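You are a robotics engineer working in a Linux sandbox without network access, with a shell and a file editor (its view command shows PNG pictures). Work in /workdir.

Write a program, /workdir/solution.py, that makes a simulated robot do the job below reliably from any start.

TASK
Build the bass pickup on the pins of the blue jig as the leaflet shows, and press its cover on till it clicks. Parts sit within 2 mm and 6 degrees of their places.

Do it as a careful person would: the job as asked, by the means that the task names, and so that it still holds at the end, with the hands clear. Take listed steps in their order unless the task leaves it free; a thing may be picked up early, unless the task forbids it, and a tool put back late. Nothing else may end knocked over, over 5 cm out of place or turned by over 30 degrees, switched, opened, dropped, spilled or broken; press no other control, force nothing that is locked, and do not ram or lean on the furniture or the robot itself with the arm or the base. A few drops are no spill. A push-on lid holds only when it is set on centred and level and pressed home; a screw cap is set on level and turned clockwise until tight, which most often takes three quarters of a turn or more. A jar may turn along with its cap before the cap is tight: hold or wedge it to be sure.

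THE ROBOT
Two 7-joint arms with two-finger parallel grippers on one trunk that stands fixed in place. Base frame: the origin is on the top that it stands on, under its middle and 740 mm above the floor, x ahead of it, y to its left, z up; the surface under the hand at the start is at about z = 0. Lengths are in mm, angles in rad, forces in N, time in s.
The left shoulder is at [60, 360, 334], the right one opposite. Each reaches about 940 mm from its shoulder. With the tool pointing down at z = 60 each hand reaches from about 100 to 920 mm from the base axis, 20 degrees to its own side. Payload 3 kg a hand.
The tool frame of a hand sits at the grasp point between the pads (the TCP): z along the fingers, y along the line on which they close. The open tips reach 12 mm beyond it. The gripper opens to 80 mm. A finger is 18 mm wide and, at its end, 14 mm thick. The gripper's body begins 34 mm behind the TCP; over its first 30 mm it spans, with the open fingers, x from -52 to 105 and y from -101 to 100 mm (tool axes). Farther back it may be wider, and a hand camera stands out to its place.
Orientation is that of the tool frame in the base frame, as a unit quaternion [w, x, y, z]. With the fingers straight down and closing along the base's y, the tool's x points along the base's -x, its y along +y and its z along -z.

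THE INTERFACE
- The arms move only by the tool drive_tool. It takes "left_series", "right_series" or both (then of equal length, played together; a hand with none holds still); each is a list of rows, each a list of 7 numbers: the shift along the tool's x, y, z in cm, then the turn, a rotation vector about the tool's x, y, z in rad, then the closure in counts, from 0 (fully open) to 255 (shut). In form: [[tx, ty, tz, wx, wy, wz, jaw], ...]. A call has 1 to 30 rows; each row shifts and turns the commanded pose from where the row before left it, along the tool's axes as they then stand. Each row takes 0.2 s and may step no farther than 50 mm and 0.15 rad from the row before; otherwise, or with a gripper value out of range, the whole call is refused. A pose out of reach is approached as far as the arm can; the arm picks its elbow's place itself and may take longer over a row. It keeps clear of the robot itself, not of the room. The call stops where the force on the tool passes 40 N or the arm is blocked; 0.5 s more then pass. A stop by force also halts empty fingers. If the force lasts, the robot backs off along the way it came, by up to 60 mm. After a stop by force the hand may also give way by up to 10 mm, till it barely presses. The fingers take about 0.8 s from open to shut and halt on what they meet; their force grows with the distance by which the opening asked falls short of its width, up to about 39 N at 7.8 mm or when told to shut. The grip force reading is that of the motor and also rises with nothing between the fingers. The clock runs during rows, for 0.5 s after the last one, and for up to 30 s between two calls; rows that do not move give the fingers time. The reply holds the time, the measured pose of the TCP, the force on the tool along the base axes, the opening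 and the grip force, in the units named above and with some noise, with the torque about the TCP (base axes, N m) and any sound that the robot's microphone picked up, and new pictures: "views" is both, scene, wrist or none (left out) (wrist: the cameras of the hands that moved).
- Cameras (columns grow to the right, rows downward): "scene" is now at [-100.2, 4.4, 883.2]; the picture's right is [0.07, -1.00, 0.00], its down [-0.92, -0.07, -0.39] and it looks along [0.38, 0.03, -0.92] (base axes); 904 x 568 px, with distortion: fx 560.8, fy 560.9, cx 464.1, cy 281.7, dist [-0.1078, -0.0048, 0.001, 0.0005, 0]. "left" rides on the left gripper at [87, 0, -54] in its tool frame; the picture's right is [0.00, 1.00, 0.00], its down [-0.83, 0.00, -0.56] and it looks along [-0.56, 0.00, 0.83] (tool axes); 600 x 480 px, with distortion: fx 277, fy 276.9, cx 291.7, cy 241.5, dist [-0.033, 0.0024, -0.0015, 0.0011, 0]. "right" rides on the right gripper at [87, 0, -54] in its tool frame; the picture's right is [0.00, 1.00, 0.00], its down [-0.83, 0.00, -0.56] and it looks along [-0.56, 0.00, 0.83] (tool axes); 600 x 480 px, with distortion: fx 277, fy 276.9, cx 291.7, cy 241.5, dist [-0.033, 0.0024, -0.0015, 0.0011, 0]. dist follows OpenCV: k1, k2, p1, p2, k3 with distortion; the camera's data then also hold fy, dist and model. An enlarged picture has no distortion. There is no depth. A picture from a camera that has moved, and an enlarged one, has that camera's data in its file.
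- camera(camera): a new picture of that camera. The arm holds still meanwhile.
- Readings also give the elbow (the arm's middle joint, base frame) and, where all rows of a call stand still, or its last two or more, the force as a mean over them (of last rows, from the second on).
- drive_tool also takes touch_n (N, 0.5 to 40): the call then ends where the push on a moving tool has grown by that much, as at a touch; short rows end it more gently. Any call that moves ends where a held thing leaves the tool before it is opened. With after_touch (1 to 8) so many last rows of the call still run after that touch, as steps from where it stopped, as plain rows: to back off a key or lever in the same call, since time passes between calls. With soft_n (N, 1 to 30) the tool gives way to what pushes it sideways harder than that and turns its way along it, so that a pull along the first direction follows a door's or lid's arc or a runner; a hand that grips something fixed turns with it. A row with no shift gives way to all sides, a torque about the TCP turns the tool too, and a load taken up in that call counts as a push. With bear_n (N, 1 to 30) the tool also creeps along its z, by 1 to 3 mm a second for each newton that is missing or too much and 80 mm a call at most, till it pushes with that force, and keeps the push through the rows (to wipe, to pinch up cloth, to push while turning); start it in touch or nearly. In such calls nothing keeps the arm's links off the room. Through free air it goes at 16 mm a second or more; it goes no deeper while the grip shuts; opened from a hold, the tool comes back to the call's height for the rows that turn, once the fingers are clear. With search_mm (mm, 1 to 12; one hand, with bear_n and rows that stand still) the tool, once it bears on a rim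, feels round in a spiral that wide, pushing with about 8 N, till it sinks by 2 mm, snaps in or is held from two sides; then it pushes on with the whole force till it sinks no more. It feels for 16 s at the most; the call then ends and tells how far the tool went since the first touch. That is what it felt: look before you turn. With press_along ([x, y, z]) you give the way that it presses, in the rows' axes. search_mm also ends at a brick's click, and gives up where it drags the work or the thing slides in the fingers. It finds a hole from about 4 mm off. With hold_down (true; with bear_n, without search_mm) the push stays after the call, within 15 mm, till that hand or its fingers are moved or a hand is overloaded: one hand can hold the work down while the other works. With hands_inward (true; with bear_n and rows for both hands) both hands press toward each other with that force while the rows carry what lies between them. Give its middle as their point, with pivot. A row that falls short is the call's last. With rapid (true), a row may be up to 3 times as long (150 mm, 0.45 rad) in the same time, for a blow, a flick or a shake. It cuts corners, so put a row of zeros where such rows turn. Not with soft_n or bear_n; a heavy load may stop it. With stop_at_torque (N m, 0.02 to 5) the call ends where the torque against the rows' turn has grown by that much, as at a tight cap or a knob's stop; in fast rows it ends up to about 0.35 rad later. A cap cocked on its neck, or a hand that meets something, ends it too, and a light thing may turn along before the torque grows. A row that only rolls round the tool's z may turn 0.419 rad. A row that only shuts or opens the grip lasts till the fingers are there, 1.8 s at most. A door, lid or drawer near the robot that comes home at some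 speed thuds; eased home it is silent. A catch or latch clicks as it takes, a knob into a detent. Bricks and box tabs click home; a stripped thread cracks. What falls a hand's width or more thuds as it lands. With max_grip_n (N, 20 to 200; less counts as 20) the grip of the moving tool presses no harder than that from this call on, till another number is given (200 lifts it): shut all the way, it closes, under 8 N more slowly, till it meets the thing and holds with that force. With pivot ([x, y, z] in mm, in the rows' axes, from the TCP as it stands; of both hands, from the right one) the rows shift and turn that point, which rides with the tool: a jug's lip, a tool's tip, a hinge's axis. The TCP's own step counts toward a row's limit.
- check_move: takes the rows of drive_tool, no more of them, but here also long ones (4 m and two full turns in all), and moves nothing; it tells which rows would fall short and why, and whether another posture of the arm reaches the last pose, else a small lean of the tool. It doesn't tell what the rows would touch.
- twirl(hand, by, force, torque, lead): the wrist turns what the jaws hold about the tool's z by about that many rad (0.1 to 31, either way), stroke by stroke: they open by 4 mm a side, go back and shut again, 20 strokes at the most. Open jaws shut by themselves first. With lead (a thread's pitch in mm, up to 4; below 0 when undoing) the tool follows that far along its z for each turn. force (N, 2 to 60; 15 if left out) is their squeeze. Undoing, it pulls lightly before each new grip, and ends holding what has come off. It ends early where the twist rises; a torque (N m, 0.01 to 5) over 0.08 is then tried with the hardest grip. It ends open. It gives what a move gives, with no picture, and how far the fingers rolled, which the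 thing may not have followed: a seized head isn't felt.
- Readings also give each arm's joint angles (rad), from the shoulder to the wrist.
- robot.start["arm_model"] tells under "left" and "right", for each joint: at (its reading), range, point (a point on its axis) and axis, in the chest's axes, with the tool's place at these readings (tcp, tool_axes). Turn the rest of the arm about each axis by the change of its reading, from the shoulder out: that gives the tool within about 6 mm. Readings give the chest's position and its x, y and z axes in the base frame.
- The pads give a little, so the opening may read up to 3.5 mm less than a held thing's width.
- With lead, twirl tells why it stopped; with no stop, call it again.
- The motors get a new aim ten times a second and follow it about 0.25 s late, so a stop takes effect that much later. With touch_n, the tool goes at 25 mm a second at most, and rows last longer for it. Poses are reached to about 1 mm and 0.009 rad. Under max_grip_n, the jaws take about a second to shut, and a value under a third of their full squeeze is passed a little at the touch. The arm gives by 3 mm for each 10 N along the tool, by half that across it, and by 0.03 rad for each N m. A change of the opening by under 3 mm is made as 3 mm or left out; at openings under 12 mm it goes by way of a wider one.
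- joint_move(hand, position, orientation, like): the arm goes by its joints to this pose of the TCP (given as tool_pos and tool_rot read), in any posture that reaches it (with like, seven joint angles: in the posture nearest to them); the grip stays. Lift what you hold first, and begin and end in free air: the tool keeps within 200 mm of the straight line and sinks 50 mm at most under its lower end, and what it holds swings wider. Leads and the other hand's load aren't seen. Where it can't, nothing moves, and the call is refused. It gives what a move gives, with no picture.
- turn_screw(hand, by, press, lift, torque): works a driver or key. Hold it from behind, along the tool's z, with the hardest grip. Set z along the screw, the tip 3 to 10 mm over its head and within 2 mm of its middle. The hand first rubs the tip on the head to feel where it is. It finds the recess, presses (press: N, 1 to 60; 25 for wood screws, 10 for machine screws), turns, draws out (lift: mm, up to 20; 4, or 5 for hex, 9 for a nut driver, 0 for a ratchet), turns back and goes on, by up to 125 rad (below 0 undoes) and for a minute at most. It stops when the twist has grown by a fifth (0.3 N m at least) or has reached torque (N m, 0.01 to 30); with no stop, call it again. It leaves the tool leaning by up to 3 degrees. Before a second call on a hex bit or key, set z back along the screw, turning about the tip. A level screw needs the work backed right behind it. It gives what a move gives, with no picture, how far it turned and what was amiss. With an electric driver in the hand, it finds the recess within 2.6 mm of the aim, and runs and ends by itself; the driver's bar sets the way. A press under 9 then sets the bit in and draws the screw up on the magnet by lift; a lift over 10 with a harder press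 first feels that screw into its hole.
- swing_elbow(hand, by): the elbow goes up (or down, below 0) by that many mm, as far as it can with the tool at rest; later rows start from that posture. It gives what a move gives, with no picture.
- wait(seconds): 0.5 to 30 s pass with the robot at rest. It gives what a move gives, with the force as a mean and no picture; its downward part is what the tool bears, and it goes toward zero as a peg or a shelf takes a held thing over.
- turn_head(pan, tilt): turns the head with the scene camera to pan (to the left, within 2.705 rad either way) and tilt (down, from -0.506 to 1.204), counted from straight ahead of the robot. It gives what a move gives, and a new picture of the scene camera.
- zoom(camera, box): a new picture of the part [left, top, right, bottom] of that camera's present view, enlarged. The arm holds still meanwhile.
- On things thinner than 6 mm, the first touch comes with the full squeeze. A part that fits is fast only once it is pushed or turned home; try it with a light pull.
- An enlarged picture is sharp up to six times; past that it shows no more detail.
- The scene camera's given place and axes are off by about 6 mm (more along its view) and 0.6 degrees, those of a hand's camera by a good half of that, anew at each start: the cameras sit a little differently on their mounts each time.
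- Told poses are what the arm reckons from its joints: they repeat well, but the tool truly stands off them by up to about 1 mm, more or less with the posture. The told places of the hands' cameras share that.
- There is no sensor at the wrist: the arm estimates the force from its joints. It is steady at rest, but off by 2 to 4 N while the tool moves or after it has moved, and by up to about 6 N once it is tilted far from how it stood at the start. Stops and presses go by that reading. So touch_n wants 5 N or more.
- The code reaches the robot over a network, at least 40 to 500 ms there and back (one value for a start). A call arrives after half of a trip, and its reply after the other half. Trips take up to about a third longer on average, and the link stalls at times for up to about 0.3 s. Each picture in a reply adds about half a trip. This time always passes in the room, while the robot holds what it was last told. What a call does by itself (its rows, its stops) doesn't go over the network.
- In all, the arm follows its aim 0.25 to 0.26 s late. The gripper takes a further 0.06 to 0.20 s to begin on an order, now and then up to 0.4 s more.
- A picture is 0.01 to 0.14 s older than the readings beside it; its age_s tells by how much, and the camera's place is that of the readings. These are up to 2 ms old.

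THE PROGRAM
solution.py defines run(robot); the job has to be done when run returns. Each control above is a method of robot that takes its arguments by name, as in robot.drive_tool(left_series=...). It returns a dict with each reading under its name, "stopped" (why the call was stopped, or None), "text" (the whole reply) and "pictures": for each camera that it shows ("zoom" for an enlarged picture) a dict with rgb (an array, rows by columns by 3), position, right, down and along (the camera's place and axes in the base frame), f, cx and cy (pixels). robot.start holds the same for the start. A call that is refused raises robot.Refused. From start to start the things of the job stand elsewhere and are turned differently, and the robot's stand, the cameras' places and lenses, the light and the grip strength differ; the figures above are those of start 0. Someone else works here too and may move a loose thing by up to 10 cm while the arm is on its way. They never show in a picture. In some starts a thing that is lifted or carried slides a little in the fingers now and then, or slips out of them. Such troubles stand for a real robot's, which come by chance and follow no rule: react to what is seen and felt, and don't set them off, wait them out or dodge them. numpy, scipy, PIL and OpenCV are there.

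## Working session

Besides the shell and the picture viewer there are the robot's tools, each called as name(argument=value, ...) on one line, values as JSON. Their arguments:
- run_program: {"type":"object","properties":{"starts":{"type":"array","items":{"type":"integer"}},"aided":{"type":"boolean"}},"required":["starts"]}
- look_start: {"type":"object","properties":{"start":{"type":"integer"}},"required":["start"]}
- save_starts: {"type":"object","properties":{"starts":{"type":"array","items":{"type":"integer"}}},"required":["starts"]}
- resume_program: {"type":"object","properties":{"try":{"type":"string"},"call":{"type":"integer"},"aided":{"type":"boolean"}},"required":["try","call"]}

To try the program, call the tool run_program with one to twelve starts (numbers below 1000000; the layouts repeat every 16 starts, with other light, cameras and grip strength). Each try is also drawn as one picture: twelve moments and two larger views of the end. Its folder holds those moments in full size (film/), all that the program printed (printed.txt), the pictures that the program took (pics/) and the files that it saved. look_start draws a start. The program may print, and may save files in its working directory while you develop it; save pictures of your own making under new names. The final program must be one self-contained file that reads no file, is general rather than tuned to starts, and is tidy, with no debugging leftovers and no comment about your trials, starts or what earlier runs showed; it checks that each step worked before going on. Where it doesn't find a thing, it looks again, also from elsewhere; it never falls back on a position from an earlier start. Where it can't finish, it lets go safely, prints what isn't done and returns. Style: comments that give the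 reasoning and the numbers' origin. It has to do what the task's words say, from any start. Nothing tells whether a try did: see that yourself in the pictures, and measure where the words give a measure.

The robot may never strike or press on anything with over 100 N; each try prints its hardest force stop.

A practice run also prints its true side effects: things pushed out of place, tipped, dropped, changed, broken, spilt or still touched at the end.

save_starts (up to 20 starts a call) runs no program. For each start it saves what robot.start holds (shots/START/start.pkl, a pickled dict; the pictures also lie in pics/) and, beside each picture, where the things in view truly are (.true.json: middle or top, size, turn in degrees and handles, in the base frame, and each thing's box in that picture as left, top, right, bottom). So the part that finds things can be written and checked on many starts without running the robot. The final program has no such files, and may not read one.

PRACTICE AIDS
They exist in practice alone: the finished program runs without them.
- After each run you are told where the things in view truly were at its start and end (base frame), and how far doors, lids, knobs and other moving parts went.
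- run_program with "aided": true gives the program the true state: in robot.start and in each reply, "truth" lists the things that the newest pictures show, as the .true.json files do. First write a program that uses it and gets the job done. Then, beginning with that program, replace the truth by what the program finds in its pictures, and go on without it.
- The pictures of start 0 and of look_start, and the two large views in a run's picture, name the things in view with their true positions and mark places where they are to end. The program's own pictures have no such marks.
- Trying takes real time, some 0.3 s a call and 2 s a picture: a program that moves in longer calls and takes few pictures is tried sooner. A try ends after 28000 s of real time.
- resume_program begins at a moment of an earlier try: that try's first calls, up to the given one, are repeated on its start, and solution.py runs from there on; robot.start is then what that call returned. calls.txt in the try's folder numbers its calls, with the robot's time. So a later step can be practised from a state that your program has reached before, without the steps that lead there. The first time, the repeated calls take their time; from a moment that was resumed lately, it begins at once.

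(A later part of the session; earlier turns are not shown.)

```bash
cd /workdir; cat dev/parts/00_head.py dev/parts/10_base.py dev/parts/20_shapes.py dev/parts/55_survey.py
```

```text
"""Builds the bass pickup on the pins of the blue jig, in the leaflet's order: the baseplate, two
spacers, the magnet, two coils, eight pole pieces, and the cover, pressed on till it clicks.

The scene camera finds the parts by their tones and outlines. The seats have under 1 mm of play, so
each part is then measured by a hand's camera: on the table, in the fingers in the same view as its
seat, and once more after it is let go. A part that no upright grip reaches is first carried,
dragged or stood up to where one does. After any setback the hands are cleared, the table is looked
over again, and the step is repeated from what shows then.
"""
import contextlib
import itertools
from collections import namedtuple

import cv2
import numpy as np
from scipy.optimize import least_squares, linprog
from scipy.sparse.csgraph import dijkstra
from scipy.spatial.transform import Rotation

# ---------------------------------------------------------------- poses
# A pose is a 4 x 4 matrix in the base frame, lengths in mm.
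DEG = np.pi / 180
SIDES = (-1, 1)
inverse = np.linalg.inv


def pose(xyz=(0, 0, 0), turn=(0, 0, 0)):
    """The pose with this place and this rotation vector."""
    out = np.eye(4)
    out[:3, :3] = Rotation.from_rotvec(turn).as_matrix()
    out[:3, 3] = xyz
    return out


def flat(x, y, yaw=0.0, z=0.0):
    """The pose of a thing that stands level."""
    return pose((x, y, z), (0, 0, yaw))


def apply(a, points):
    return np.asarray(points, float) @ a[:3, :3].T + a[:3, 3]


def between(a, b):
    """Shift and rotation vector from pose a to pose b, in a's axes."""
    step = inverse(a) @ b
    return np.r_[step[:3, 3], Rotation.from_matrix(step[:3, :3]).as_rotvec()]


def moved(a, step):
    """The reverse of between()."""
    return a @ pose(step[:3], step[3:])


def shifted(a, x=0.0, y=0.0, z=0.0):
    """Pose a, shifted along the base's axes."""
    return pose((x, y, z)) @ a


def blend(a, b, share):
    return moved(a, between(a, b) * share)


def yaw_of(a):
    return np.arctan2(a[1, 0], a[0, 0])


def level(a):
    """Pose a without its tilt."""
    return flat(*a[:2, 3], yaw_of(a), a[2, 3])


def apart(a, b):
    """Distance of two poses in plan."""
    return np.hypot(*(a[:2, 3] - b[:2, 3]))


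def unit(v):
    return v / np.maximum(np.linalg.norm(v, axis=-1, keepdims=True), 1e-9)


def wrap(angle, period=2 * np.pi):
    return (angle + period / 2) % period - period / 2


def spin(axis, angles):
    """A stack of rotation matrices about y (axis 1) or z (axis 2)."""
    i, j = (axis + 1) % 3, (axis + 2) % 3
    out = np.zeros(np.shape(angles) + (3, 3))
    out[..., axis, axis] = 1
    out[..., i, i] = out[..., j, j] = np.cos(angles)
    out[..., j, i] = np.sin(angles)
    out[..., i, j] = -np.sin(angles)
    return out


def hand_pose(xyz, yaw, lean=0.0):
    """The tool pointing down. At yaw 0 its camera is on the robot's side; a lean above 0
    lifts the camera, one below 0 lowers it."""
    return pose(xyz, (0, 0, yaw)) @ pose(turn=(0, np.pi + lean, 0))


# ---------------------------------------------------------------- shapes
MIRRORS = np.array([(a, b, 1) for a in SIDES for b in SIDES], float)


class Shape:
    """A thing as a body (boxes) and as a camera sees it (points on its edges). Its x runs along
    it, and its origin is the middle of its underside.

    boxes are (x0, x1, y0, y1, z0, z1, radius of the corners in plan), rings are level circles
    (x, y, z, radius, and how many degrees the two faces there look up); both are mirrored in x and y.
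    An edge point is a row: the middle of its fillet, its direction, the normals of the two faces
    that meet there, and the fillet's radius."""

    def __init__(self, name, size, boxes=None, rings=(), fillet=0.3, pitch=4.0):
        self.name, self.size = name, np.array(size, float)
        length, width, height = size
        if boxes is None:
            boxes = [(-length / 2, length / 2, -width / 2, width / 2, 0, height, fillet)]
        boxes = np.unique([[*np.sort(np.reshape(box[:6], (3, 2)).T * mirror, 0).ravel(), box[6]]
                           for box in boxes for mirror in MIRRORS], axis=0)
        self.boxes = boxes[:, :6].reshape(-1, 2, 3)
        rows = [row for box, corner in zip(self.boxes, boxes[:, 6])
                for row in self.box_edges(box, corner, fillet, pitch)]
        for x, y, z, radius, *ups in {(a * r[0], b * r[1], *r[2:]) for r in rings for a, b, _ in MIRRORS}:
            for angle in np.arange(15, 360, 30 if radius < 3 else 20) * DEG:
                out = np.array([np.cos(angle), np.sin(angle), 0])
                faces = np.ravel([out * np.cos(up * DEG) + (0, 0, np.sin(up * DEG)) for up in ups])
                rows.append([*(radius * out + (x, y, z)), -out[1], out[0], 0, *faces, 0])
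        self.edges = np.array(sorted(rows))

    def box_edges(self, box, corner, fillet, pitch):
        for along, ends in itertools.product(range(3), itertools.product((0, 1), (0, 1))):
            across = [axis for axis in range(3) if axis != along]
            faces = np.eye(3)[across] * np.take(SIDES, ends)[:, None]
            first, last = box[:, along] + np.array([1, -1]) * (1 + (corner if along < 2 else 0))
            if last < first or along == 2 and corner > fillet:
                continue
            count = int((last - first) / pitch) + 3
            for place in first + (last - first) * (np.arange(count) + 0.5) / count:
                point = np.full(3, place)
                point[across] = box[ends, across]
                # An edge stands free where three of the four quarters round it are air.
                quarters = point + 0.1 * MIRRORS[:, :2] @ faces
                if ((quarters[:, None] > self.boxes[:, 0]) & (quarters[:, None] < self.boxes[:, 1])
                        ).all(2).any(1).sum() == 1:
                    yield [*(point - fillet * faces.sum(0)), *np.eye(3)[along], *faces.ravel(), fillet]

    def outline(self, eye):
        """The edge points that face an eye, and their directions. On a fillet the edge lies where
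        the sight line grazes it; a wide fillet seen full on shows no edge."""
        middle, along, one, two, radius = np.split(self.edges, [3, 6, 9, 12], axis=1)
        a, b = (((eye - middle) * face).sum(1, keepdims=True) for face in (one, two))
        grazed = a * b < 0
        points = middle + radius * unit(np.where(grazed, one * abs(b) + two * abs(a), one + two))
        seen = (grazed | (a > 0) & (radius < 1))[:, 0]
        if len(self.boxes) > 1:
            seen &= ~hidden(points, eye, self.boxes, -0.25 - 0.45 * radius.max())
        return points[seen], along[seen]


def hidden(points, eye, boxes, grown):
    """Whether the sight line from each point to the eye runs through one of the boxes."""
    ray = (eye - points)[:, None] + 1e-9
    thin = (boxes[:, 1] - boxes[:, 0]) / 2 - 0.2
    grown = np.maximum(grown, -thin)
    a, b = (boxes[:, 0] - grown - points[:, None]) / ray, (boxes[:, 1] + grown - points[:, None]) / ray
    enter, leave = np.minimum(a, b).max(2), np.maximum(a, b).min(2)
    return ((leave > np.maximum(enter, 0.01)) & (enter < 1)).any(1)


# All sizes were measured in enlarged pictures of the hand cameras.
PIN_X, POLE_XS, ROW_Y = 57.0, (-28.5, -9.5, 9.5, 28.5), 12.2
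JIG = Shape("jig", (184, 80.4, 19.3), fillet=2.5, pitch=6,
            boxes=[(-70.3, 70.3, -40.2, 40.2, -0.5, 19.3, 2.5), (60, 92, -11.9, 11.9, -0.2, 4.1, 0),
                   (55.6, 58.4, -1.4, 1.4, 10, 27.3, 9)],
            rings=[(PIN_X, 0, 28.3, 1.1, 45, 90), (PIN_X, 0, 27.3, 2.0, 0, 45)])
PLATE = Shape("baseplate", (129, 57.2, 14.4), pitch=7, rings=[(PIN_X, 0, 1.9, 2.4, 90, 90)],
              boxes=[(-48.6, 48.6, -28.6, 28.6, 0, 1.9, 1.5), (40, 64.5, -9, 9, 0, 1.9, 3.5),   # floor, ears
                     (44.6, 46.2, -26.2, 26.2, 0, 14.4, 0), (34.1, 46.2, 24.7, 26.2, 0, 14.4, 0),  # walls
                     (-45, 45, 24.7, 26.2, 0, 4.8, 0), (-45, 45, 7.2, 17.1, 0, 4.8, 0)])       # lips, strips
SPACER = Shape("spacer", (88, 6.8, 7.8), fillet=0.4, pitch=5)
MAGNET = Shape("magnet", (88, 13.2, 7.9), fillet=0.4, pitch=5)
COIL = Shape("coil", (88, 23.7, 13), fillet=0.2, rings=[(x, 0, 13, 5.06, 90, 90) for x in POLE_XS],
             boxes=[(-44, 44, -11.85, 11.85, 0, 1.2, 6), (-44, 44, -11.85, 11.85, 11.8, 13, 6),
                    (-41, 41, -10.5, 10.5, 0.5, 12.5, 99)])
COVER = Shape("cover", (97.2, 57.2, 24.1), fillet=1.2,
              rings=[(x, ROW_Y, 24.1, 5.6, 90, 90) for x in POLE_XS])
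BLOCK = Shape("block", (136, 70, 14), fillet=1.0, pitch=6, rings=[(x, 18, 14, 5.2, 90, 90) for x in (17, 51)])
# A square bar whose fillets are half as wide as itself is a cylinder.
POLE = Shape("pole", (9.4, 9.4, 24), fillet=4.7, pitch=3,
             rings=[(0, 0, 24, 3.75, 45, 90), (0, 0, 23, 4.7, 0, 45),
                    (0, 0, 1, 4.7, 0, -45), (0, 0, 0, 3.75, -45, -90)])


class OpenFingers:
    """The sharp edges of the open fingers that their own camera sees, in the tool's axes."""
    size = np.array([18, 108, 15])
    lines = np.array([[(8.7, 49.45, -4.5), (8.7, 49.45, 6)], [(8.7, 54.4, -4), (8.7, 54.4, 6)],
                      [(8, 48.5, -5.4), (-8, 48.5, -5.4)], [(-8.85, 42, -5.4), (-8.95, 47.4, -5.4)],
                      [(8.7, 43, 9.65), (8.7, 52, 9.75)], [(8.7, 50, -5.75), (8.7, 53.6, -5.75)]])

    def outline(self, _):
        a, b = np.vstack([self.lines, self.lines * (1, -1, 1)]).swapaxes(0, 1)
        return np.vstack(np.linspace(a, b, 10)), np.tile(unit(b - a), (10, 1))
# ---------------------------------------------------------------- finding things on the table
CELL = 1.5
# Tones are (mean, spread) of red cast, brightness and blue cast, as logs against the table's
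# green. They were measured on each thing's top, and hold under any light and camera.
WOOD, DARK = ((0.38, 0.44, -0.2), (0.08, 0.35, 0.1)), ((0.22, -0.55, 0.16), (0.08, 0.45, 0.08))
STEEL = ((0.23, 0.45, 0.1), (0.07, 0.4, 0.07))
# How a thing may rest on the table: its pose there, its top (length, width, height), its tone.
LOOKS = {JIG: [(LEVEL, (140, 80, 19), ((-0.1, -0.3, 0.65), (0.25, 0.6, 0.22)))],
         BLOCK: [(LEVEL, BLOCK.size, WOOD)],
         COVER: [(LEVEL, COVER.size, ((0.27, 0.65, -0.01), (0.08, 0.35, 0.12)))],
         PLATE: [(LEVEL, (97, 57, 5), ((0.38, 0.45, -0.35), (0.2, 0.7, 0.6)))],
         COIL: [(LEVEL, COIL.size, DARK)], MAGNET: [(LEVEL, MAGNET.size, DARK)],
         SPACER: [(LEVEL, SPACER.size, WOOD)],
         POLE: [(LEVEL, (7, 7, 24), STEEL), (lying(POLE), (22, 7, 8), STEEL)]}


def lookalikes(tone, things):
    """The corners of whatever has this tone on these things. The jig's two tabs are steel, and
    just as wide as a pole is long."""
    tabs = [apply(t.at, MIRRORS * (12, 13, 4) + (side * 82, 0, 0)) for t in things for side in SIDES
            if t.shape is JIG and tone is STEEL]
    return tabs + [t.corners() for t in things if LOOKS[t.shape][0][2] is tone]


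def blobs(mask, size):
    """The parts of a mask that a square of this many mm fits into, with the corners it misses."""
    square, step = (np.ones((int(mm / CELL) | 1,) * 2, np.uint8) for mm in (size, size / 7))
    mask = cv2.medianBlur(np.uint8(mask), 5)
    return cv2.dilate(cv2.morphologyEx(mask, cv2.MORPH_OPEN, square), step) & mask > 0


class Map:
    """A part of the table from above, made from enlarged views of one camera. Each point is drawn
    where its sight line meets the table. spheres are the robot's parts in the way."""

    def __init__(self, views, low, high, centre, spheres):
        self.views, self.eye, self.low = views, views[0].eye, np.array(low)
        self.places = np.dstack(np.meshgrid(*map(np.arange, low, high, (CELL, CELL)), 0, indexing="ij"))
        self.tones = np.zeros(self.places.shape, np.float32)
        self.seen = np.zeros(self.places.shape[:2], bool)
        for view in views:
            shown = view.shows(self.places)
            tones = np.log(view.sample(view.rgb, self.places) + np.float32(1))
            tones[..., ::2] -= tones[..., 1:2]
            green = shown & (tones[..., ::2].max(2) < -0.05)
            if green.sum() > 500:
                tones -= np.median(tones[green], axis=0)
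                green &= abs(tones[..., ::2]).max(2) < 0.06
                weight, light = (cv2.blur(np.float32(a), (81, 81)) for a in (green, green * tones[..., 1]))
                tones[..., 1] -= light / (weight + 0.01)
                self.tones[shown & ~self.seen] = tones[shown & ~self.seen]
                self.seen |= shown
        self.bare = self.seen & (abs(self.tones[..., ::2]).max(2) < 0.11)
        rays, robot = np.float32(unit(self.places - self.eye)), np.zeros_like(self.seen)
        for *ball, radius in spheres - (*self.eye, -15):
            if np.linalg.norm(ball) > radius + 30:
                robot |= rays @ np.float32(ball) > np.sqrt(np.dot(ball, ball) - radius ** 2)
        # The spheres are fatter than the robot: small things beside it stay in sight.
        self.seen &= ~(robot & blobs(~self.bare, 27))
        # No loose thing is 130 mm across: what is, is a leaflet, a wall or the floor.
        self.big = blobs(~self.bare, 130) & self.seen
        self.open = self.seen & ~self.big & ~np.maximum.accumulate(self.big & (self.places[..., 0] > 400))
        self.open &= (self.places[..., 0] < 620) & (np.linalg.norm(self.places[..., :2] - centre, axis=2) < 520)

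    def cells(self, points):
        """Where the map shows these points."""
        spots = self.eye + (points - self.eye) * self.eye[2] / (self.eye[2] - points[..., 2:])
        return np.int32(np.clip((spots[..., :2] - self.low) / CELL, 0, np.array(self.bare.shape) - 1))

    def is_bare(self, thing):
        """Whether bare table shows where the thing's top would."""
        return self.bare[tuple(self.cells(np.r_[thing.middle[:2], thing.corners()[:, 2].max()]))]

    def spots(self):
        """Places with 10 mm of bare table round them, on a 24 mm grid, well out from the mast."""
        roomy = (cv2.erode(np.uint8(self.bare), np.ones((15, 15))) > 0) & (self.places[..., 0] > 150)
        return self.places[::16, ::16, :2][roomy[::16, ::16]]

    def candidates(self, top, tone, masks):
        """(score, pose) wherever a rectangle of that tone stands out from what is round it, but
        for what lies between the corners of each mask."""
        mean, spread = np.float32(tone)
        like = np.exp(-(((self.tones - mean) / spread) ** 2).sum(2) ** 2 / 6) * self.open
        for corners in masks:
            cv2.fillConvexPoly(like, cv2.convexHull(self.cells(corners)[:, ::-1].copy()), 0)
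        scale = self.eye[2] / (self.eye[2] - top[2])
        half = np.array(top[:2]) / 2 * scale
        reach = int((np.hypot(*half) + 10) / CELL)
        grid = np.dstack(np.mgrid[-reach:reach + 1, -reach:reach + 1]) * CELL
        yaws, kernels = np.arange(0, np.pi, max(4 / half[0], 5 * DEG) if top[0] > top[1] else np.pi), []
        for yaw in yaws:
            beyond = abs(grid @ spin(2, yaw)[:2, :2]) - half
            rim = (beyond.max(2) > 3) & (beyond.max(2) < 8)
            inside, ends, sides = beyond.max(2) < 0, rim & (beyond[..., 1] < 0), rim & (beyond[..., 0] < 0)
            kernels.append(inside / inside.sum() - 0.5 * (ends / ends.sum() + sides / sides.sum()))
        patches = cv2.dilate(np.uint8(like > 0.3), np.ones((13, 13)))
        for column, row, columns, rows, _ in cv2.connectedComponentsWithStats(patches)[2][1:]:
            part = np.s_[row:row + rows, column:column + columns]
            if like[part].sum() > 0.15 * inside.sum():
                scores = np.array([cv2.filter2D(like[part], -1, kernel, borderType=cv2.BORDER_CONSTANT)
                                   for kernel in kernels])
                best = scores.max(0)
                while best.max() > 0.15:
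                    i, j = map(int, np.unravel_index(best.argmax(), best.shape))
                    spot = self.eye + (self.places[part][i, j] - self.eye) / scale
                    yield best[i, j], flat(*spot[:2], yaws[scores[:, i, j].argmax()])
                    cv2.circle(best, (j, i), int((half.mean() + 5) / CELL), 0, -1)

    def merit(self, thing, score, hiders):
        """How well a proposed thing's outline and its tone's score bear it out; above 0 will do."""
        view = max(self.views, key=lambda v: v.shows(thing.corners()).mean() * v.f ** 0.1)
        found = thing.measure([view], hiders, 2 + thing.shape.size.max() / 12, 6 * DEG)
        # A lying pole is little more than a gleam.
        return found * (thing.support + 0.5 * score) - (0.72 if thing.shape is POLE and not thing.upright else 0.9)

    def find(self, counts, known):
        """Up to so many things of each shape, besides the known ones. Tones propose them, and
        their outlines have to bear that out."""
        found = []

        def free(thing):
            return not any(thing.overlaps(other) for other in known + found)

        for shape, count in counts.items():
            hiders, hits = [(t.at, t.shape.boxes) for t in known + found], []
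            for rest, top, tone in LOOKS[shape] if count > 0 else ():
                tried = []
                masks = lookalikes(tone, [t for t in known + found if t.shape is JIG])
                for score, spot in sorted(self.candidates(top, tone, masks), key=lambda c: -c[0]):
                    thing = Thing(shape, spot @ rest)
                    if len(tried) < count + 3 and sum(m > 0.15 for m, _ in tried) < count and free(thing):
                        tried.append((self.merit(thing, score, hiders), thing))
                hits += tried
            for merit, thing in sorted(hits, key=lambda hit: -hit[0]):
                if count and merit > 0 and free(thing):
                    found.append(thing)
                    count -= 1
        return found

    def fallen(self, shape, start, known):
        """(merit, thing) for the ways in which a part that fell from start may have come to rest,
        also on its side or on other things. It seldom gets far."""
        hiders = [(t.at, t.shape.boxes) for t in known]
        for rest, top, tone in LOOKS[shape]:
            spots = self.candidates(top, tone, lookalikes(tone, known))
            for score, spot in sorted(spots, key=lambda c: apart(c[1], start) / 500 - c[0])[:4]:
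                for thing in ways_to_rest(Thing(shape, spot @ rest), self.eye, known):
                    merit = self.merit(thing, score, hiders)
                    if merit > 0:
                        yield merit - apart(thing.at, start) / 500, thing

    def fixtures(self):
        """The leaflets, which lean back by 20 degrees, as slabs that rise from the far end of the
        bare table, and the wall at the table's right end."""
        x, y = self.places[:, 0, 0], self.places[0, :, 1]
        ends = self.big & np.roll(~self.big & self.seen, 3, 0) & (x[:, None] > 350)
        fronts = np.where(ends.any(0), x[ends.argmax(0)], np.inf)
        out = []
        for first in range(0, len(y) - 30, 30):
            front = np.sort(fronts[first:first + 30])[4]
            if np.isfinite(front):
                slab = np.array([[(0, -5, 0), (150, 30 * CELL + 5, 285)]])
                out.append((pose((front, y[first], 0), (0, 20 * DEG, 0)), slab, 3))
        ends = self.big & np.roll(self.bare, -3, 1) & (y < -450)
        if ends.any(1).sum() > 30:
            wall = np.median(y[ends.argmax(1)][ends.any(1)])
            out.append((np.eye(4), np.array([[(-600, wall - 200, 0), (1000, wall, 1200)]]), 5))
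        return out
```

```bash
cd /workdir; cat dev/parts/50_room.py dev/parts/75_eyes.py
```

```text
# ---------------------------------------------------------------- what the hands must keep off
LEVEL = np.eye(4)
TIP = 12.0                                # how far the fingertips reach beyond the TCP


def lying(shape):
    """The pose of a part that has fallen on its side, from the spot under its middle."""
    _, width, height = shape.size
    if shape is POLE:
        return pose((-height / 2, 0, width / 2), (0, 90 * DEG, 0))
    return pose((0, height / 2, width / 2), (90 * DEG, 0, 0))


class Thing:
    """A thing in the room."""

    def __init__(self, shape, at):
        self.shape, self.at = shape, at
        self.support = 0.0                # how well its outline matched when it was last measured
        self.exact = False                # a hand's camera has measured it from close by
        self.fitted = False               # it is the jig, or sits at its place on it
        self.perched = False              # it lies on other things, at any height and tilt

    @property
    def middle(self):
        return apply(self.at, (0, 0, self.shape.size[2] / 2))

    @property
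    def upright(self):
        return self.at[2, 2] > 0.7

    @property
    def ground(self):
        """The pose under its middle, in the plane that it rests on."""
        return self.at @ inverse(self.rest)

    @property
    def rest(self):
        """How it stands or lies on that ground."""
        return LEVEL if self.upright else lying(self.shape)

    @property
    def body(self):
        return self.at, self.shape.boxes, 0

    def corners(self, at=None):
        box = self.shape.size * (MIRRORS / (2, 2, 1))
        return apply(self.at if at is None else at, np.vstack([box, box * (1, 1, 0)]))

    def overlaps(self, other):
        """Whether its middle lies on the other's ground; two cameras may differ by 10 mm on that."""
        gap = Solids([other.body]).ball_gaps(np.array([[[*self.middle[:2], 1, 0]]]))[0]
        return gap < (8 if other.shape is self.shape is POLE else 1.5)

    def crossed(self, poses, views):
        """The pose at which it looks in each view as it does at that view's own pose."""
        rays = [unit(self.corners(at) - view.eye) for at, view in zip(poses, views)]

        def misses(step):
            corners = self.corners(moved(poses[0], step))
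            return np.ravel([np.cross(ray, corners - view.eye) for ray, view in zip(rays, views)])

        return moved(poses[0], least_squares(misses, np.zeros(6)).x)

    def measure(self, views, hiders, radius, turn):
        """Look for it within radius and turn, resting as before. Whether it was found."""
        if self.shape is POLE:
            turn *= 0 if self.upright else 4
        plumb = abs(self.at[2, :3]) > 0.7
        # A long part's height shows in its apparent length; a pole's does not.
        height, tilt, reach = (self.shape.size.max() / 30, 4, 2.0) if self.perched else (0.5, 0.15, 1.0)
        doubt = np.r_[np.where(plumb, height, 3), np.where(plumb, turn / DEG + 0.01, tilt)]
        guesses = [sweep(self.shape, self.at, views[0], hiders, radius, turn)]
        # The second round starts at about the right height, where both ends of the outline match.
        for _ in range(2 if self.perched and len(views) > 1 else 0):
            poses = [sweep(self.shape, guesses[-1], view, hiders, radius, turn) for view in views]
            guesses.append(self.crossed(poses, views))
        at, self.support = best_fit(self.shape, guesses, doubt, views, hiders, reach)
        # A pole's flanks mirror the table, so less of its outline shows.
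        found = self.support > (0.35 if self.shape is POLE else 0.55)
        if found:
            self.at = at
        return found


class Solids:
    """A set of boxes, given as (pose, boxes in its axes, mm to grow them by in plan)."""

    def __init__(self, bodies):
        self.axes = np.array([at[:3, :3] for at, boxes, _ in bodies for _ in boxes])
        self.middles = np.vstack([apply(at, boxes.mean(1)) for at, boxes, _ in bodies])
        self.halves = np.vstack([(boxes[:, 1] - boxes[:, 0]) / 2 + grown * (1 - at[2, :3] ** 2)
                                 for at, boxes, grown in bodies])

    def ball_gaps(self, balls):
        """Least gap to each set of spheres (sets, n, 4)."""
        local = (balls[..., :3] @ self.axes.transpose(1, 0, 2).reshape(3, -1)).reshape(*balls.shape[:2], -1, 3)
        beyond = abs(local - np.einsum("mi,mij->mj", self.middles, self.axes)) - self.halves
        return (outside(beyond).min(2) - balls[..., 3]).min(1)

    def box_gaps(self, poses, boxes):
        """Least gap to the boxes for each of their poses. It is taken along the axes of either
        box, which may understate the gap but never overstates it."""
        poses = np.reshape(poses, (-1, 4, 4))
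        halves = (boxes[:, 1] - boxes[:, 0]) / 2
        turn = poses[:, None, :3, :3].swapaxes(2, 3) @ self.axes
        offset = (self.middles - poses[:, None, :3, 3]) @ poses[:, :3, :3]
        offset = offset[:, :, None] - boxes.mean(1)
        mine = abs(offset) - halves - self.halves[:, None] @ abs(turn).swapaxes(2, 3)
        theirs = abs(offset @ turn) - self.halves[:, None] - halves @ abs(turn)
        return np.maximum(outside(mine), outside(theirs)).min((1, 2))

    def settled(self, spot, length, width):
        """Where a rectangle comes to rest that falls on a level pose: on that plane over all the
        boxes under it which is lowest at its middle."""
        feet = np.array([(x, y, 0) for x in np.linspace(-0.48, 0.48, 15) * length
                         for y in np.linspace(-0.45, 0.45, 3) * width])
        heights = np.arange(-0.5, 50)
        probes = [(x, y, z, 0) for x, y, _ in apply(spot, feet) for z in heights]
        inside = self.ball_gaps(np.array(probes)[:, None]).reshape(len(feet), -1) < 0
        tops = (inside * (heights + 0.5)).max(1)
        # Nothing stays on a slope of more than 0.8; a narrow thing rolls level instead.
        slopes = [(-0.8, 0.8), (-0.8, 0.8) if width > 10 else (0, 0), (0, None)]
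        a, b, z = linprog((0, 0, 1), -(feet + (0, 0, 1)), -tops, bounds=slopes).x
        return spot @ pose((0, 0, z), (np.arctan(b), -np.arctan(a), 0))


def ways_to_rest(seen, eye, others):
    """The things that a fallen part may truly be, if an eye takes it for this one: on its foot or
    its side, and on the table or, farther up the sight line, wherever it would settle on others."""
    shape, middle = seen.shape, seen.middle
    solids = Solids([layer(0)] + [t.body for t in others])
    for rest in (LEVEL, lying(shape)) if shape in (COIL, MAGNET) else [seen.rest]:
        length, width, height = np.ptp(seen.corners(rest), axis=0)
        for lift in range(0, 48, 4):
            x, y, _ = middle + (eye - middle) * (lift + height / 2 - middle[2]) / (eye[2] - middle[2])
            spot = flat(x, y, yaw_of(seen.ground))
            ground = solids.settled(spot, length, width) if lift else spot
            thing = Thing(shape, ground @ rest)
            thing.perched = lift > 0
            if abs(ground[2, 3] - lift) < 3 and (lift or not any(map(thing.overlaps, others))):
                yield thing


def outside(beyond):
    """Signed distance from a box, given how far a point lies beyond its faces along each axis."""
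    return np.sqrt((np.maximum(beyond, 0) ** 2).sum(-1)) + np.minimum(beyond.max(-1), 0)


def finger_boxes(inner, outer=None):
    """The room that both fingers take between two openings, in the tool's axes. A finger is 18
    by 14 at its end and thickens from 5 mm behind the TCP."""
    a, b = inner / 2, (inner if outer is None else outer) / 2
    boxes = np.array([[(-9, a, -5), (9, b + 14.5, TIP)], [(-9.5, a + 4, -14), (9.5, b + 19, -5)],
                      [(-10, a + 4, -24), (10, b + 23, -14)], [(-11, a, -36), (11, b + 28, -24)]])
    return np.vstack([boxes, np.sort(boxes * (1, -1, 1), axis=1)])


def layer(top):
    """A solid that fills everything below this height."""
    return LEVEL, np.array([[(-2000, -2000, -500), (2000, 2000, top)]]), 0


class Room:
    """The things on the table, and the fixtures round them as (pose, boxes, mm they may be off)."""

    def __init__(self):
        self.things, self.fixtures = [], []
        self.fallen = {}                  # for the shapes of parts that fell: where the last one did

    def lose(self, thing):
        self.things = [t for t in self.things if t is not thing]
        self.fallen[thing.shape] = thing.at

    def loose(self, *shapes):
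        return [t for t in self.things if t.shape in shapes and not t.fitted]

    def solids(self, *but, floor=-2.5):
        """The table is taken 2.5 mm low: unlike the things on it, its place is sure."""
        return Solids([layer(floor)] + self.fixtures + [t.body for t in self.things if t not in but])

    def hiders(self, *but):
        return [(t.at, t.shape.boxes) for t in self.things if t not in but]
# ---------------------------------------------------------------- keeping track of the room
# What lies about, big things first: what is found hides and rules out what is looked for later.
COUNTS = {JIG: 1, BLOCK: 1, COVER: 1, PLATE: 1, COIL: 2, MAGNET: 1, SPACER: 2, POLE: 8}
TABLE = (-20, -1000), (680, 520)


def patch(xs, ys):
    """The corners of a rectangle on the table."""
    return np.array([(x, y, 0) for x in xs for y in ys], float)


class Eyes:
    """Keeps the room up to date: roughly by the scene camera, finely by the hands' cameras."""

    def __init__(self, robot, room, arms, planner):
        self.robot, self.room, self.arms, self.planner = robot, room, arms, planner
        self.scene = np.eye(4)            # from the told scene camera to the true one, in plan
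        self.doubt = 25.0                 # 6 mm and 0.6 degrees, twice over, seen from 900 mm
        lens = robot.start["pictures"]["scene"]
        self.eye, along = np.array(lens["position"]), np.array(lens["along"])
        self.centre = (self.eye - along * self.eye[2] / along[2])[:2]   # of the work: where the head looks

    def calibrate(self, arm):
        """Find where the hand's camera truly sits, from how it sees its own open fingers."""
        fingers = OpenFingers()
        points = fingers.outline(None)[0]
        views = [arm.look(apply(arm.tool, points[points[:, 1] * side > 0]), 9) for side in SIDES]
        for view in views:
            view.pose, view.eye, view.fingers = CAMERA, CAMERA[:3, 3], ()
        # Its told place is off by about 2 mm across its view and 5 mm along it: search five times that.
        guesses = [np.mean([sweep(fingers, pose(along * CAMERA[:3, 2]), view, [], 12, 0) for view in views], 0)
                   for along in np.arange(-24, 25, 3)]
        at, support = best_fit(fingers, guesses, (4, 4, 4, 0.35, 0.35, 0.35), views, (), 1.2)
        if support < 0.6:
            raise Setback(f"the {arm.side} camera does not make out its fingers")
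        arm.mount = inverse(CAMERA) @ inverse(at) @ CAMERA

    # ---- from afar
    def scene_view(self, points=None):
        lens = self.robot.start["pictures"]["scene"]
        size, centre = np.array(lens["rgb"].shape[1::-1]), np.array([lens["cx"], lens["cy"]])
        low, high = size * 0, size
        if points is not None:
            ray = (View(lens, self.scene @ told_camera(lens)).pixels(points) - centre) / lens["f"]
            bend = lens["dist"][0] * np.minimum((ray ** 2).sum(1, keepdims=True), 1.5)
            uv = centre + ray * lens["f"] * (1 + bend)
            low, high = np.clip(uv.min(0), 0, size - 60), np.clip(uv.max(0), 60, size)
        picture = self.robot.zoom(camera="scene", box=[*low.tolist(), *high.tolist()])["pictures"]["zoom"]
        return View(picture, self.scene @ told_camera(picture))

    def map(self, views):
        arms = [np.hstack(arm.model.spheres(arm.joints))[0] for arm in self.arms]
        return Map(views, *TABLE, self.centre, np.vstack([MAST[MAST[:, 2] < 400], BASES, *arms]))

    def maps(self):
        """The table as the scene camera sees it; then, for what the arms' bases hide from that
        one, as each hand sees it when it looks back at its base, and when it looks ahead."""
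        for arm in self.arms:
            arm.travel(PARKED)
        tiles = [patch(xs, self.centre[1] + np.array(ys))
                 for xs in ((-10, 320), (280, 610)) for ys in ((-540, -30), (-110, 400))]
        table = self.map([self.scene_view(points) for points in tiles + [None]])
        self.room.fixtures = [(at, boxes, doubt + self.doubt) for at, boxes, doubt in table.fixtures()]
        self.planner.spots = table.spots()
        yield table
        back, ahead = (-np.pi, [(-20, 230), (190, 440)]), (0, [(350, 620)])
        for (turn, bands), arm in itertools.product((back, ahead), self.arms):
            arm.set_opening(80)
            arm.travel(PARKED + np.eye(7)[6] * turn)
            views = [arm.look(patch(xs, arm.model.shoulder[1] + np.array(ys)), 0)
                     for xs in bands for ys in ((-350, -90), (-130, 130), (90, 350))]
            table = self.map(views)
            arm.travel(PARKED)
            yield table

    def survey(self, counts):
        """Find the loose things anew. One that a close look did not bear out is kept as something
        to steer round, but the search goes on as if it were missing."""
        before, tables = self.room.things, []
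        things = [t for t in before if t.perched or t.fitted]

        def missing():
            return {shape: count - sum(t.shape is shape and not self.planner.doubted(t) for t in things)
                    for shape, count in counts.items()}

        for table in self.maps():
            self.planner.ghosts = [ghost for ghost in self.planner.ghosts if not table.is_bare(ghost)]
            wanted = missing()
            for thing in self.planner.ghosts:
                wanted[thing.shape] += wanted[thing.shape] > 0
            things += table.find(wanted, things)
            # What is not made out stays where it was last seen, unless the table is bare there.
            for thing in before:
                gone = table.is_bare(thing) or any(map(thing.overlaps, things))
                if missing().get(thing.shape, 0) > 0 and not gone:
                    things.append(thing)
            self.room.things, before = things, []
            if max(missing().values()) <= 0:
                break
            tables.append(table)
        for shape, start in self.room.fallen.items():
            sure = [t for t in things if t.shape is not shape or not self.planner.doubted(t)]
            ways = [way for table in tables if missing()[shape] > 0 for way in table.fallen(shape, start, sure)]
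            if ways:
                best = max(ways, key=lambda way: way[0] - 0.3 * self.planner.doubted(way[1]))
                self.room.things = things = sure + [best[1]]
                self.planner.ghosts = [ghost for ghost in self.planner.ghosts if ghost.shape is not shape]
        # A part's own place is a spot, too, once it is lifted.
        own = [t.middle[:2] for t in self.room.loose(*GRIPS) if not t.perched]
        self.planner.spots = np.vstack([self.planner.spots, *own])

    def find_jig(self):
        """Find the jig and measure it by hand; the difference corrects the scene camera."""
        self.survey({JIG: 1})
        if not self.room.things:
            raise Setback("the jig is not in sight")
        jig = self.room.things[0]
        seen, arm = level(jig.at), self.view_from_side(jig, 60)
        for radius in (40, 4):
            view = arm.look(jig.corners(), radius)
            if not jig.measure([view], [], radius, 3 * DEG):
                raise Setback("the jig does not show from close by")
        jig.fitted = True
        self.scene = shifted(level(jig.at), z=seen[2, 3] - jig.at[2, 3]) @ inverse(seen)
        self.centre, self.doubt = jig.at[:2, 3], 0.0
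        return jig

    # ---- from close by
    def view_from_side(self, thing, tips, yaws=SQUARE + ASLANT):
        """Bring a hand over a thing with its camera beside it, where heights show best."""
        solids, ways = self.room.solids(), []
        for arm, yaw in itertools.product(self.arms, yaws):
            posture, cost = self.planner.reach(arm, fingertips(level(thing.at), yaw * DEG, -15, tips, 0), solids)
            if posture is not None:
                cost += 0.3 * abs(posture - arm.joints).max() + 2 * arm.parked + 2 * (yaw in ASLANT)
                ways.append((cost, arm, posture))
        if not ways:
            raise Setback("no hand gets a view of the jig")
        _, arm, posture = min(ways, key=lambda way: way[0])
        arm.other.travel(PARKED)
        arm.set_opening(80)
        arm.travel(posture)
        return arm

    def disbelieve(self, thing):
        self.room.things.remove(thing)
        self.planner.ghosts.append(thing)

    def look_aside(self, arm, thing):
        """A further view, if the hand gets to a place for it. One alone does not tell how high a
        part lies on others; 45 mm across it, the sight lines to its long edges cross at 20 degrees."""
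        solids, across = self.room.solids(), thing.ground[:2, 1]
        ways = [arm.best_postures([shifted(arm.tool, *45 * side * across, 15)], solids) for side in SIDES]
        if not any(ways):
            return []
        arm.travel(min(filter(None, ways), key=lambda way: way[1])[0][0])
        return [arm.look(thing.corners(), 30)]

    def examine(self, arm, thing):
        """Measure a loose thing from above it, and with it those round it."""
        views, rough, ways = [arm.look(thing.corners(), 30)], thing.middle, [thing]
        if thing.shape in self.room.fallen and not thing.exact:
            ways += ways_to_rest(thing, self.eye, [t for t in self.room.things if t is not thing])
        if any(way.perched for way in ways):
            views += self.look_aside(arm, thing)
        for radius in (11, 25):
            found = [way for way in ways if way.measure(views, self.room.hiders(thing), radius, 6 * DEG)]
            if found:
                break
        else:
            self.disbelieve(thing)
            raise Setback(f"the {thing.shape.name} is not where it was seen")
        # A pose that is free to rise and tilt matches a little better by that alone.
        best = max(found, key=lambda way: way.support - 0.05 * way.perched)
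        thing.at, thing.perched = best.at, best.perched
        self.planner.ghosts = [ghost for ghost in self.planner.ghosts if apart(ghost.at, thing.at) > 12]
        error, thing.exact = (thing.middle - rough)[:2] * (not thing.exact), True
        near = [t for t in self.room.loose(*COUNTS) if not t.exact and apart(t.at, thing.at) < 60 + t.shape.size[0]]
        if near:
            view = arm.look(np.vstack([t.corners() for t in near]), 6)
        for other in near:
            other.at = shifted(other.at, *error * (np.hypot(*error) < 6))
            if view.shows(other.corners()).mean() > 0.7:
                other.exact = other.measure([view], self.room.hiders(other), 6, 3 * DEG)

    def check_hold(self, arm):
        """Measure the held part in the fingers. It can slide along the pads and turn between them."""
        thing = arm.held
        view = arm.look(thing.corners(), 8)
        hiders = self.room.hiders(thing)
        # How far off it may be if it is as it was taken, and if it has slid.
        firm, loose = (((1.5, 1.5, 0.6, 1, 1, 0.01), (2, 2, 2, 3, 3, 0.01)) if thing.shape is POLE
                       else ((1.5, 1, 0.6, 1, 0.25, 1), (3, 1, 2, 1, 3, 1)))
        at, support = fit(thing.shape, view.tool @ arm.hold, firm, [view], hiders, 1.2)
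        if support < 0.8:
            slides = itertools.product((0, -2.5, 2.5, -5, 5), (0, 2.5, 5), (0, -4, 4, -8, 8))
            guesses = [view.tool @ pose((x, 0, 8 + z), (0, turn * DEG, 0)) @ pose((0, 0, -8)) @ arm.hold
                       for x, z, turn in slides]
            slid = best_fit(thing.shape, guesses, loose, [view], hiders, 2.0)
            at, support = slid if slid[1] > support + 0.08 else (at, support)
        if support < 0.55:
            raise Setback(f"the {thing.shape.name} does not show in the fingers")
        arm.hold = inverse(view.tool) @ at
        thing.at = arm.tool @ arm.hold

    def check_base(self, arm, base):
        """Measure what a part goes on. All that sits on the jig moves with it, since the looks
        differ by the errors of arm and camera."""
        view = arm.look(base.corners(), 6)
        hiders = self.room.hiders(base)
        guess = sweep(base.shape, level(base.at), view, hiders, 3, DEG)
        at, support = fit(base.shape, guess, (3, 3, 0.7, 0.2, 0.2, 2), [view], hiders, 0.8)
        if support < 0.55:
            raise Setback(f"the {base.shape.name} does not show on the jig")
        change = at @ inverse(base.at)
        for thing in self.room.things:
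            if thing.fitted:
                thing.at = change @ thing.at

    def check_seat(self, thing, seat):
        """Measure a part that was let go over its place, and again from elsewhere if that leaves a
        doubt. Whether it sits there: a rim that it may have caught on lifts one side by 3 mm or more."""
        thing.at, thing.perched, sits = seat.at, True, None
        doubt = np.array((0.3, 0.3, 2, 1, 1, 0.01) if thing.shape is POLE else (0.6, 0.3, 1.5, 0.5, 2, 0.3))
        caught = [pose((0, 0, z)) for z in np.arange(0, seat.entry + 2, 2)]
        caught += [pose((0, side, 1.5), (side * 3 / thing.shape.size[1], 0, 0)) for side in SIDES]
        for yaws in (SQUARE + ASLANT, ASLANT):
            arm = self.view_from_side(seat.base, 15, yaws)
            self.check_base(arm, seat.base)
            goal = seat.at
            view = arm.look(np.vstack([thing.corners(goal @ way) for way in caught]), 5)
            hiders = self.room.hiders(thing)
            at, support = fit(thing.shape, goal, doubt, [view], hiders, 1.2)
            if support < 0.8:
                raised = best_fit(thing.shape, [goal @ way for way in caught], 2 * doubt, [view], hiders, 2.0)
                at, support = raised if raised[1] > support + 0.08 else (at, support)
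            if support > 0.55:
                thing.at = at
                sits = apart(at, goal) < 1.8 and abs(thing.corners() - thing.corners(goal))[:, 2].max() < 2
            if sits and support > 0.75:
                break
        if not sits:
            thing.exact = False
            self.room.fallen[thing.shape] = thing.at
        if sits is None and not thing.fitted:
            self.room.lose(thing)
        elif not sits and support < 0.8:
            # So weak a match may be with the baseplate's own long edges.
            self.planner.ghosts.append(thing)
        return bool(sits)
```

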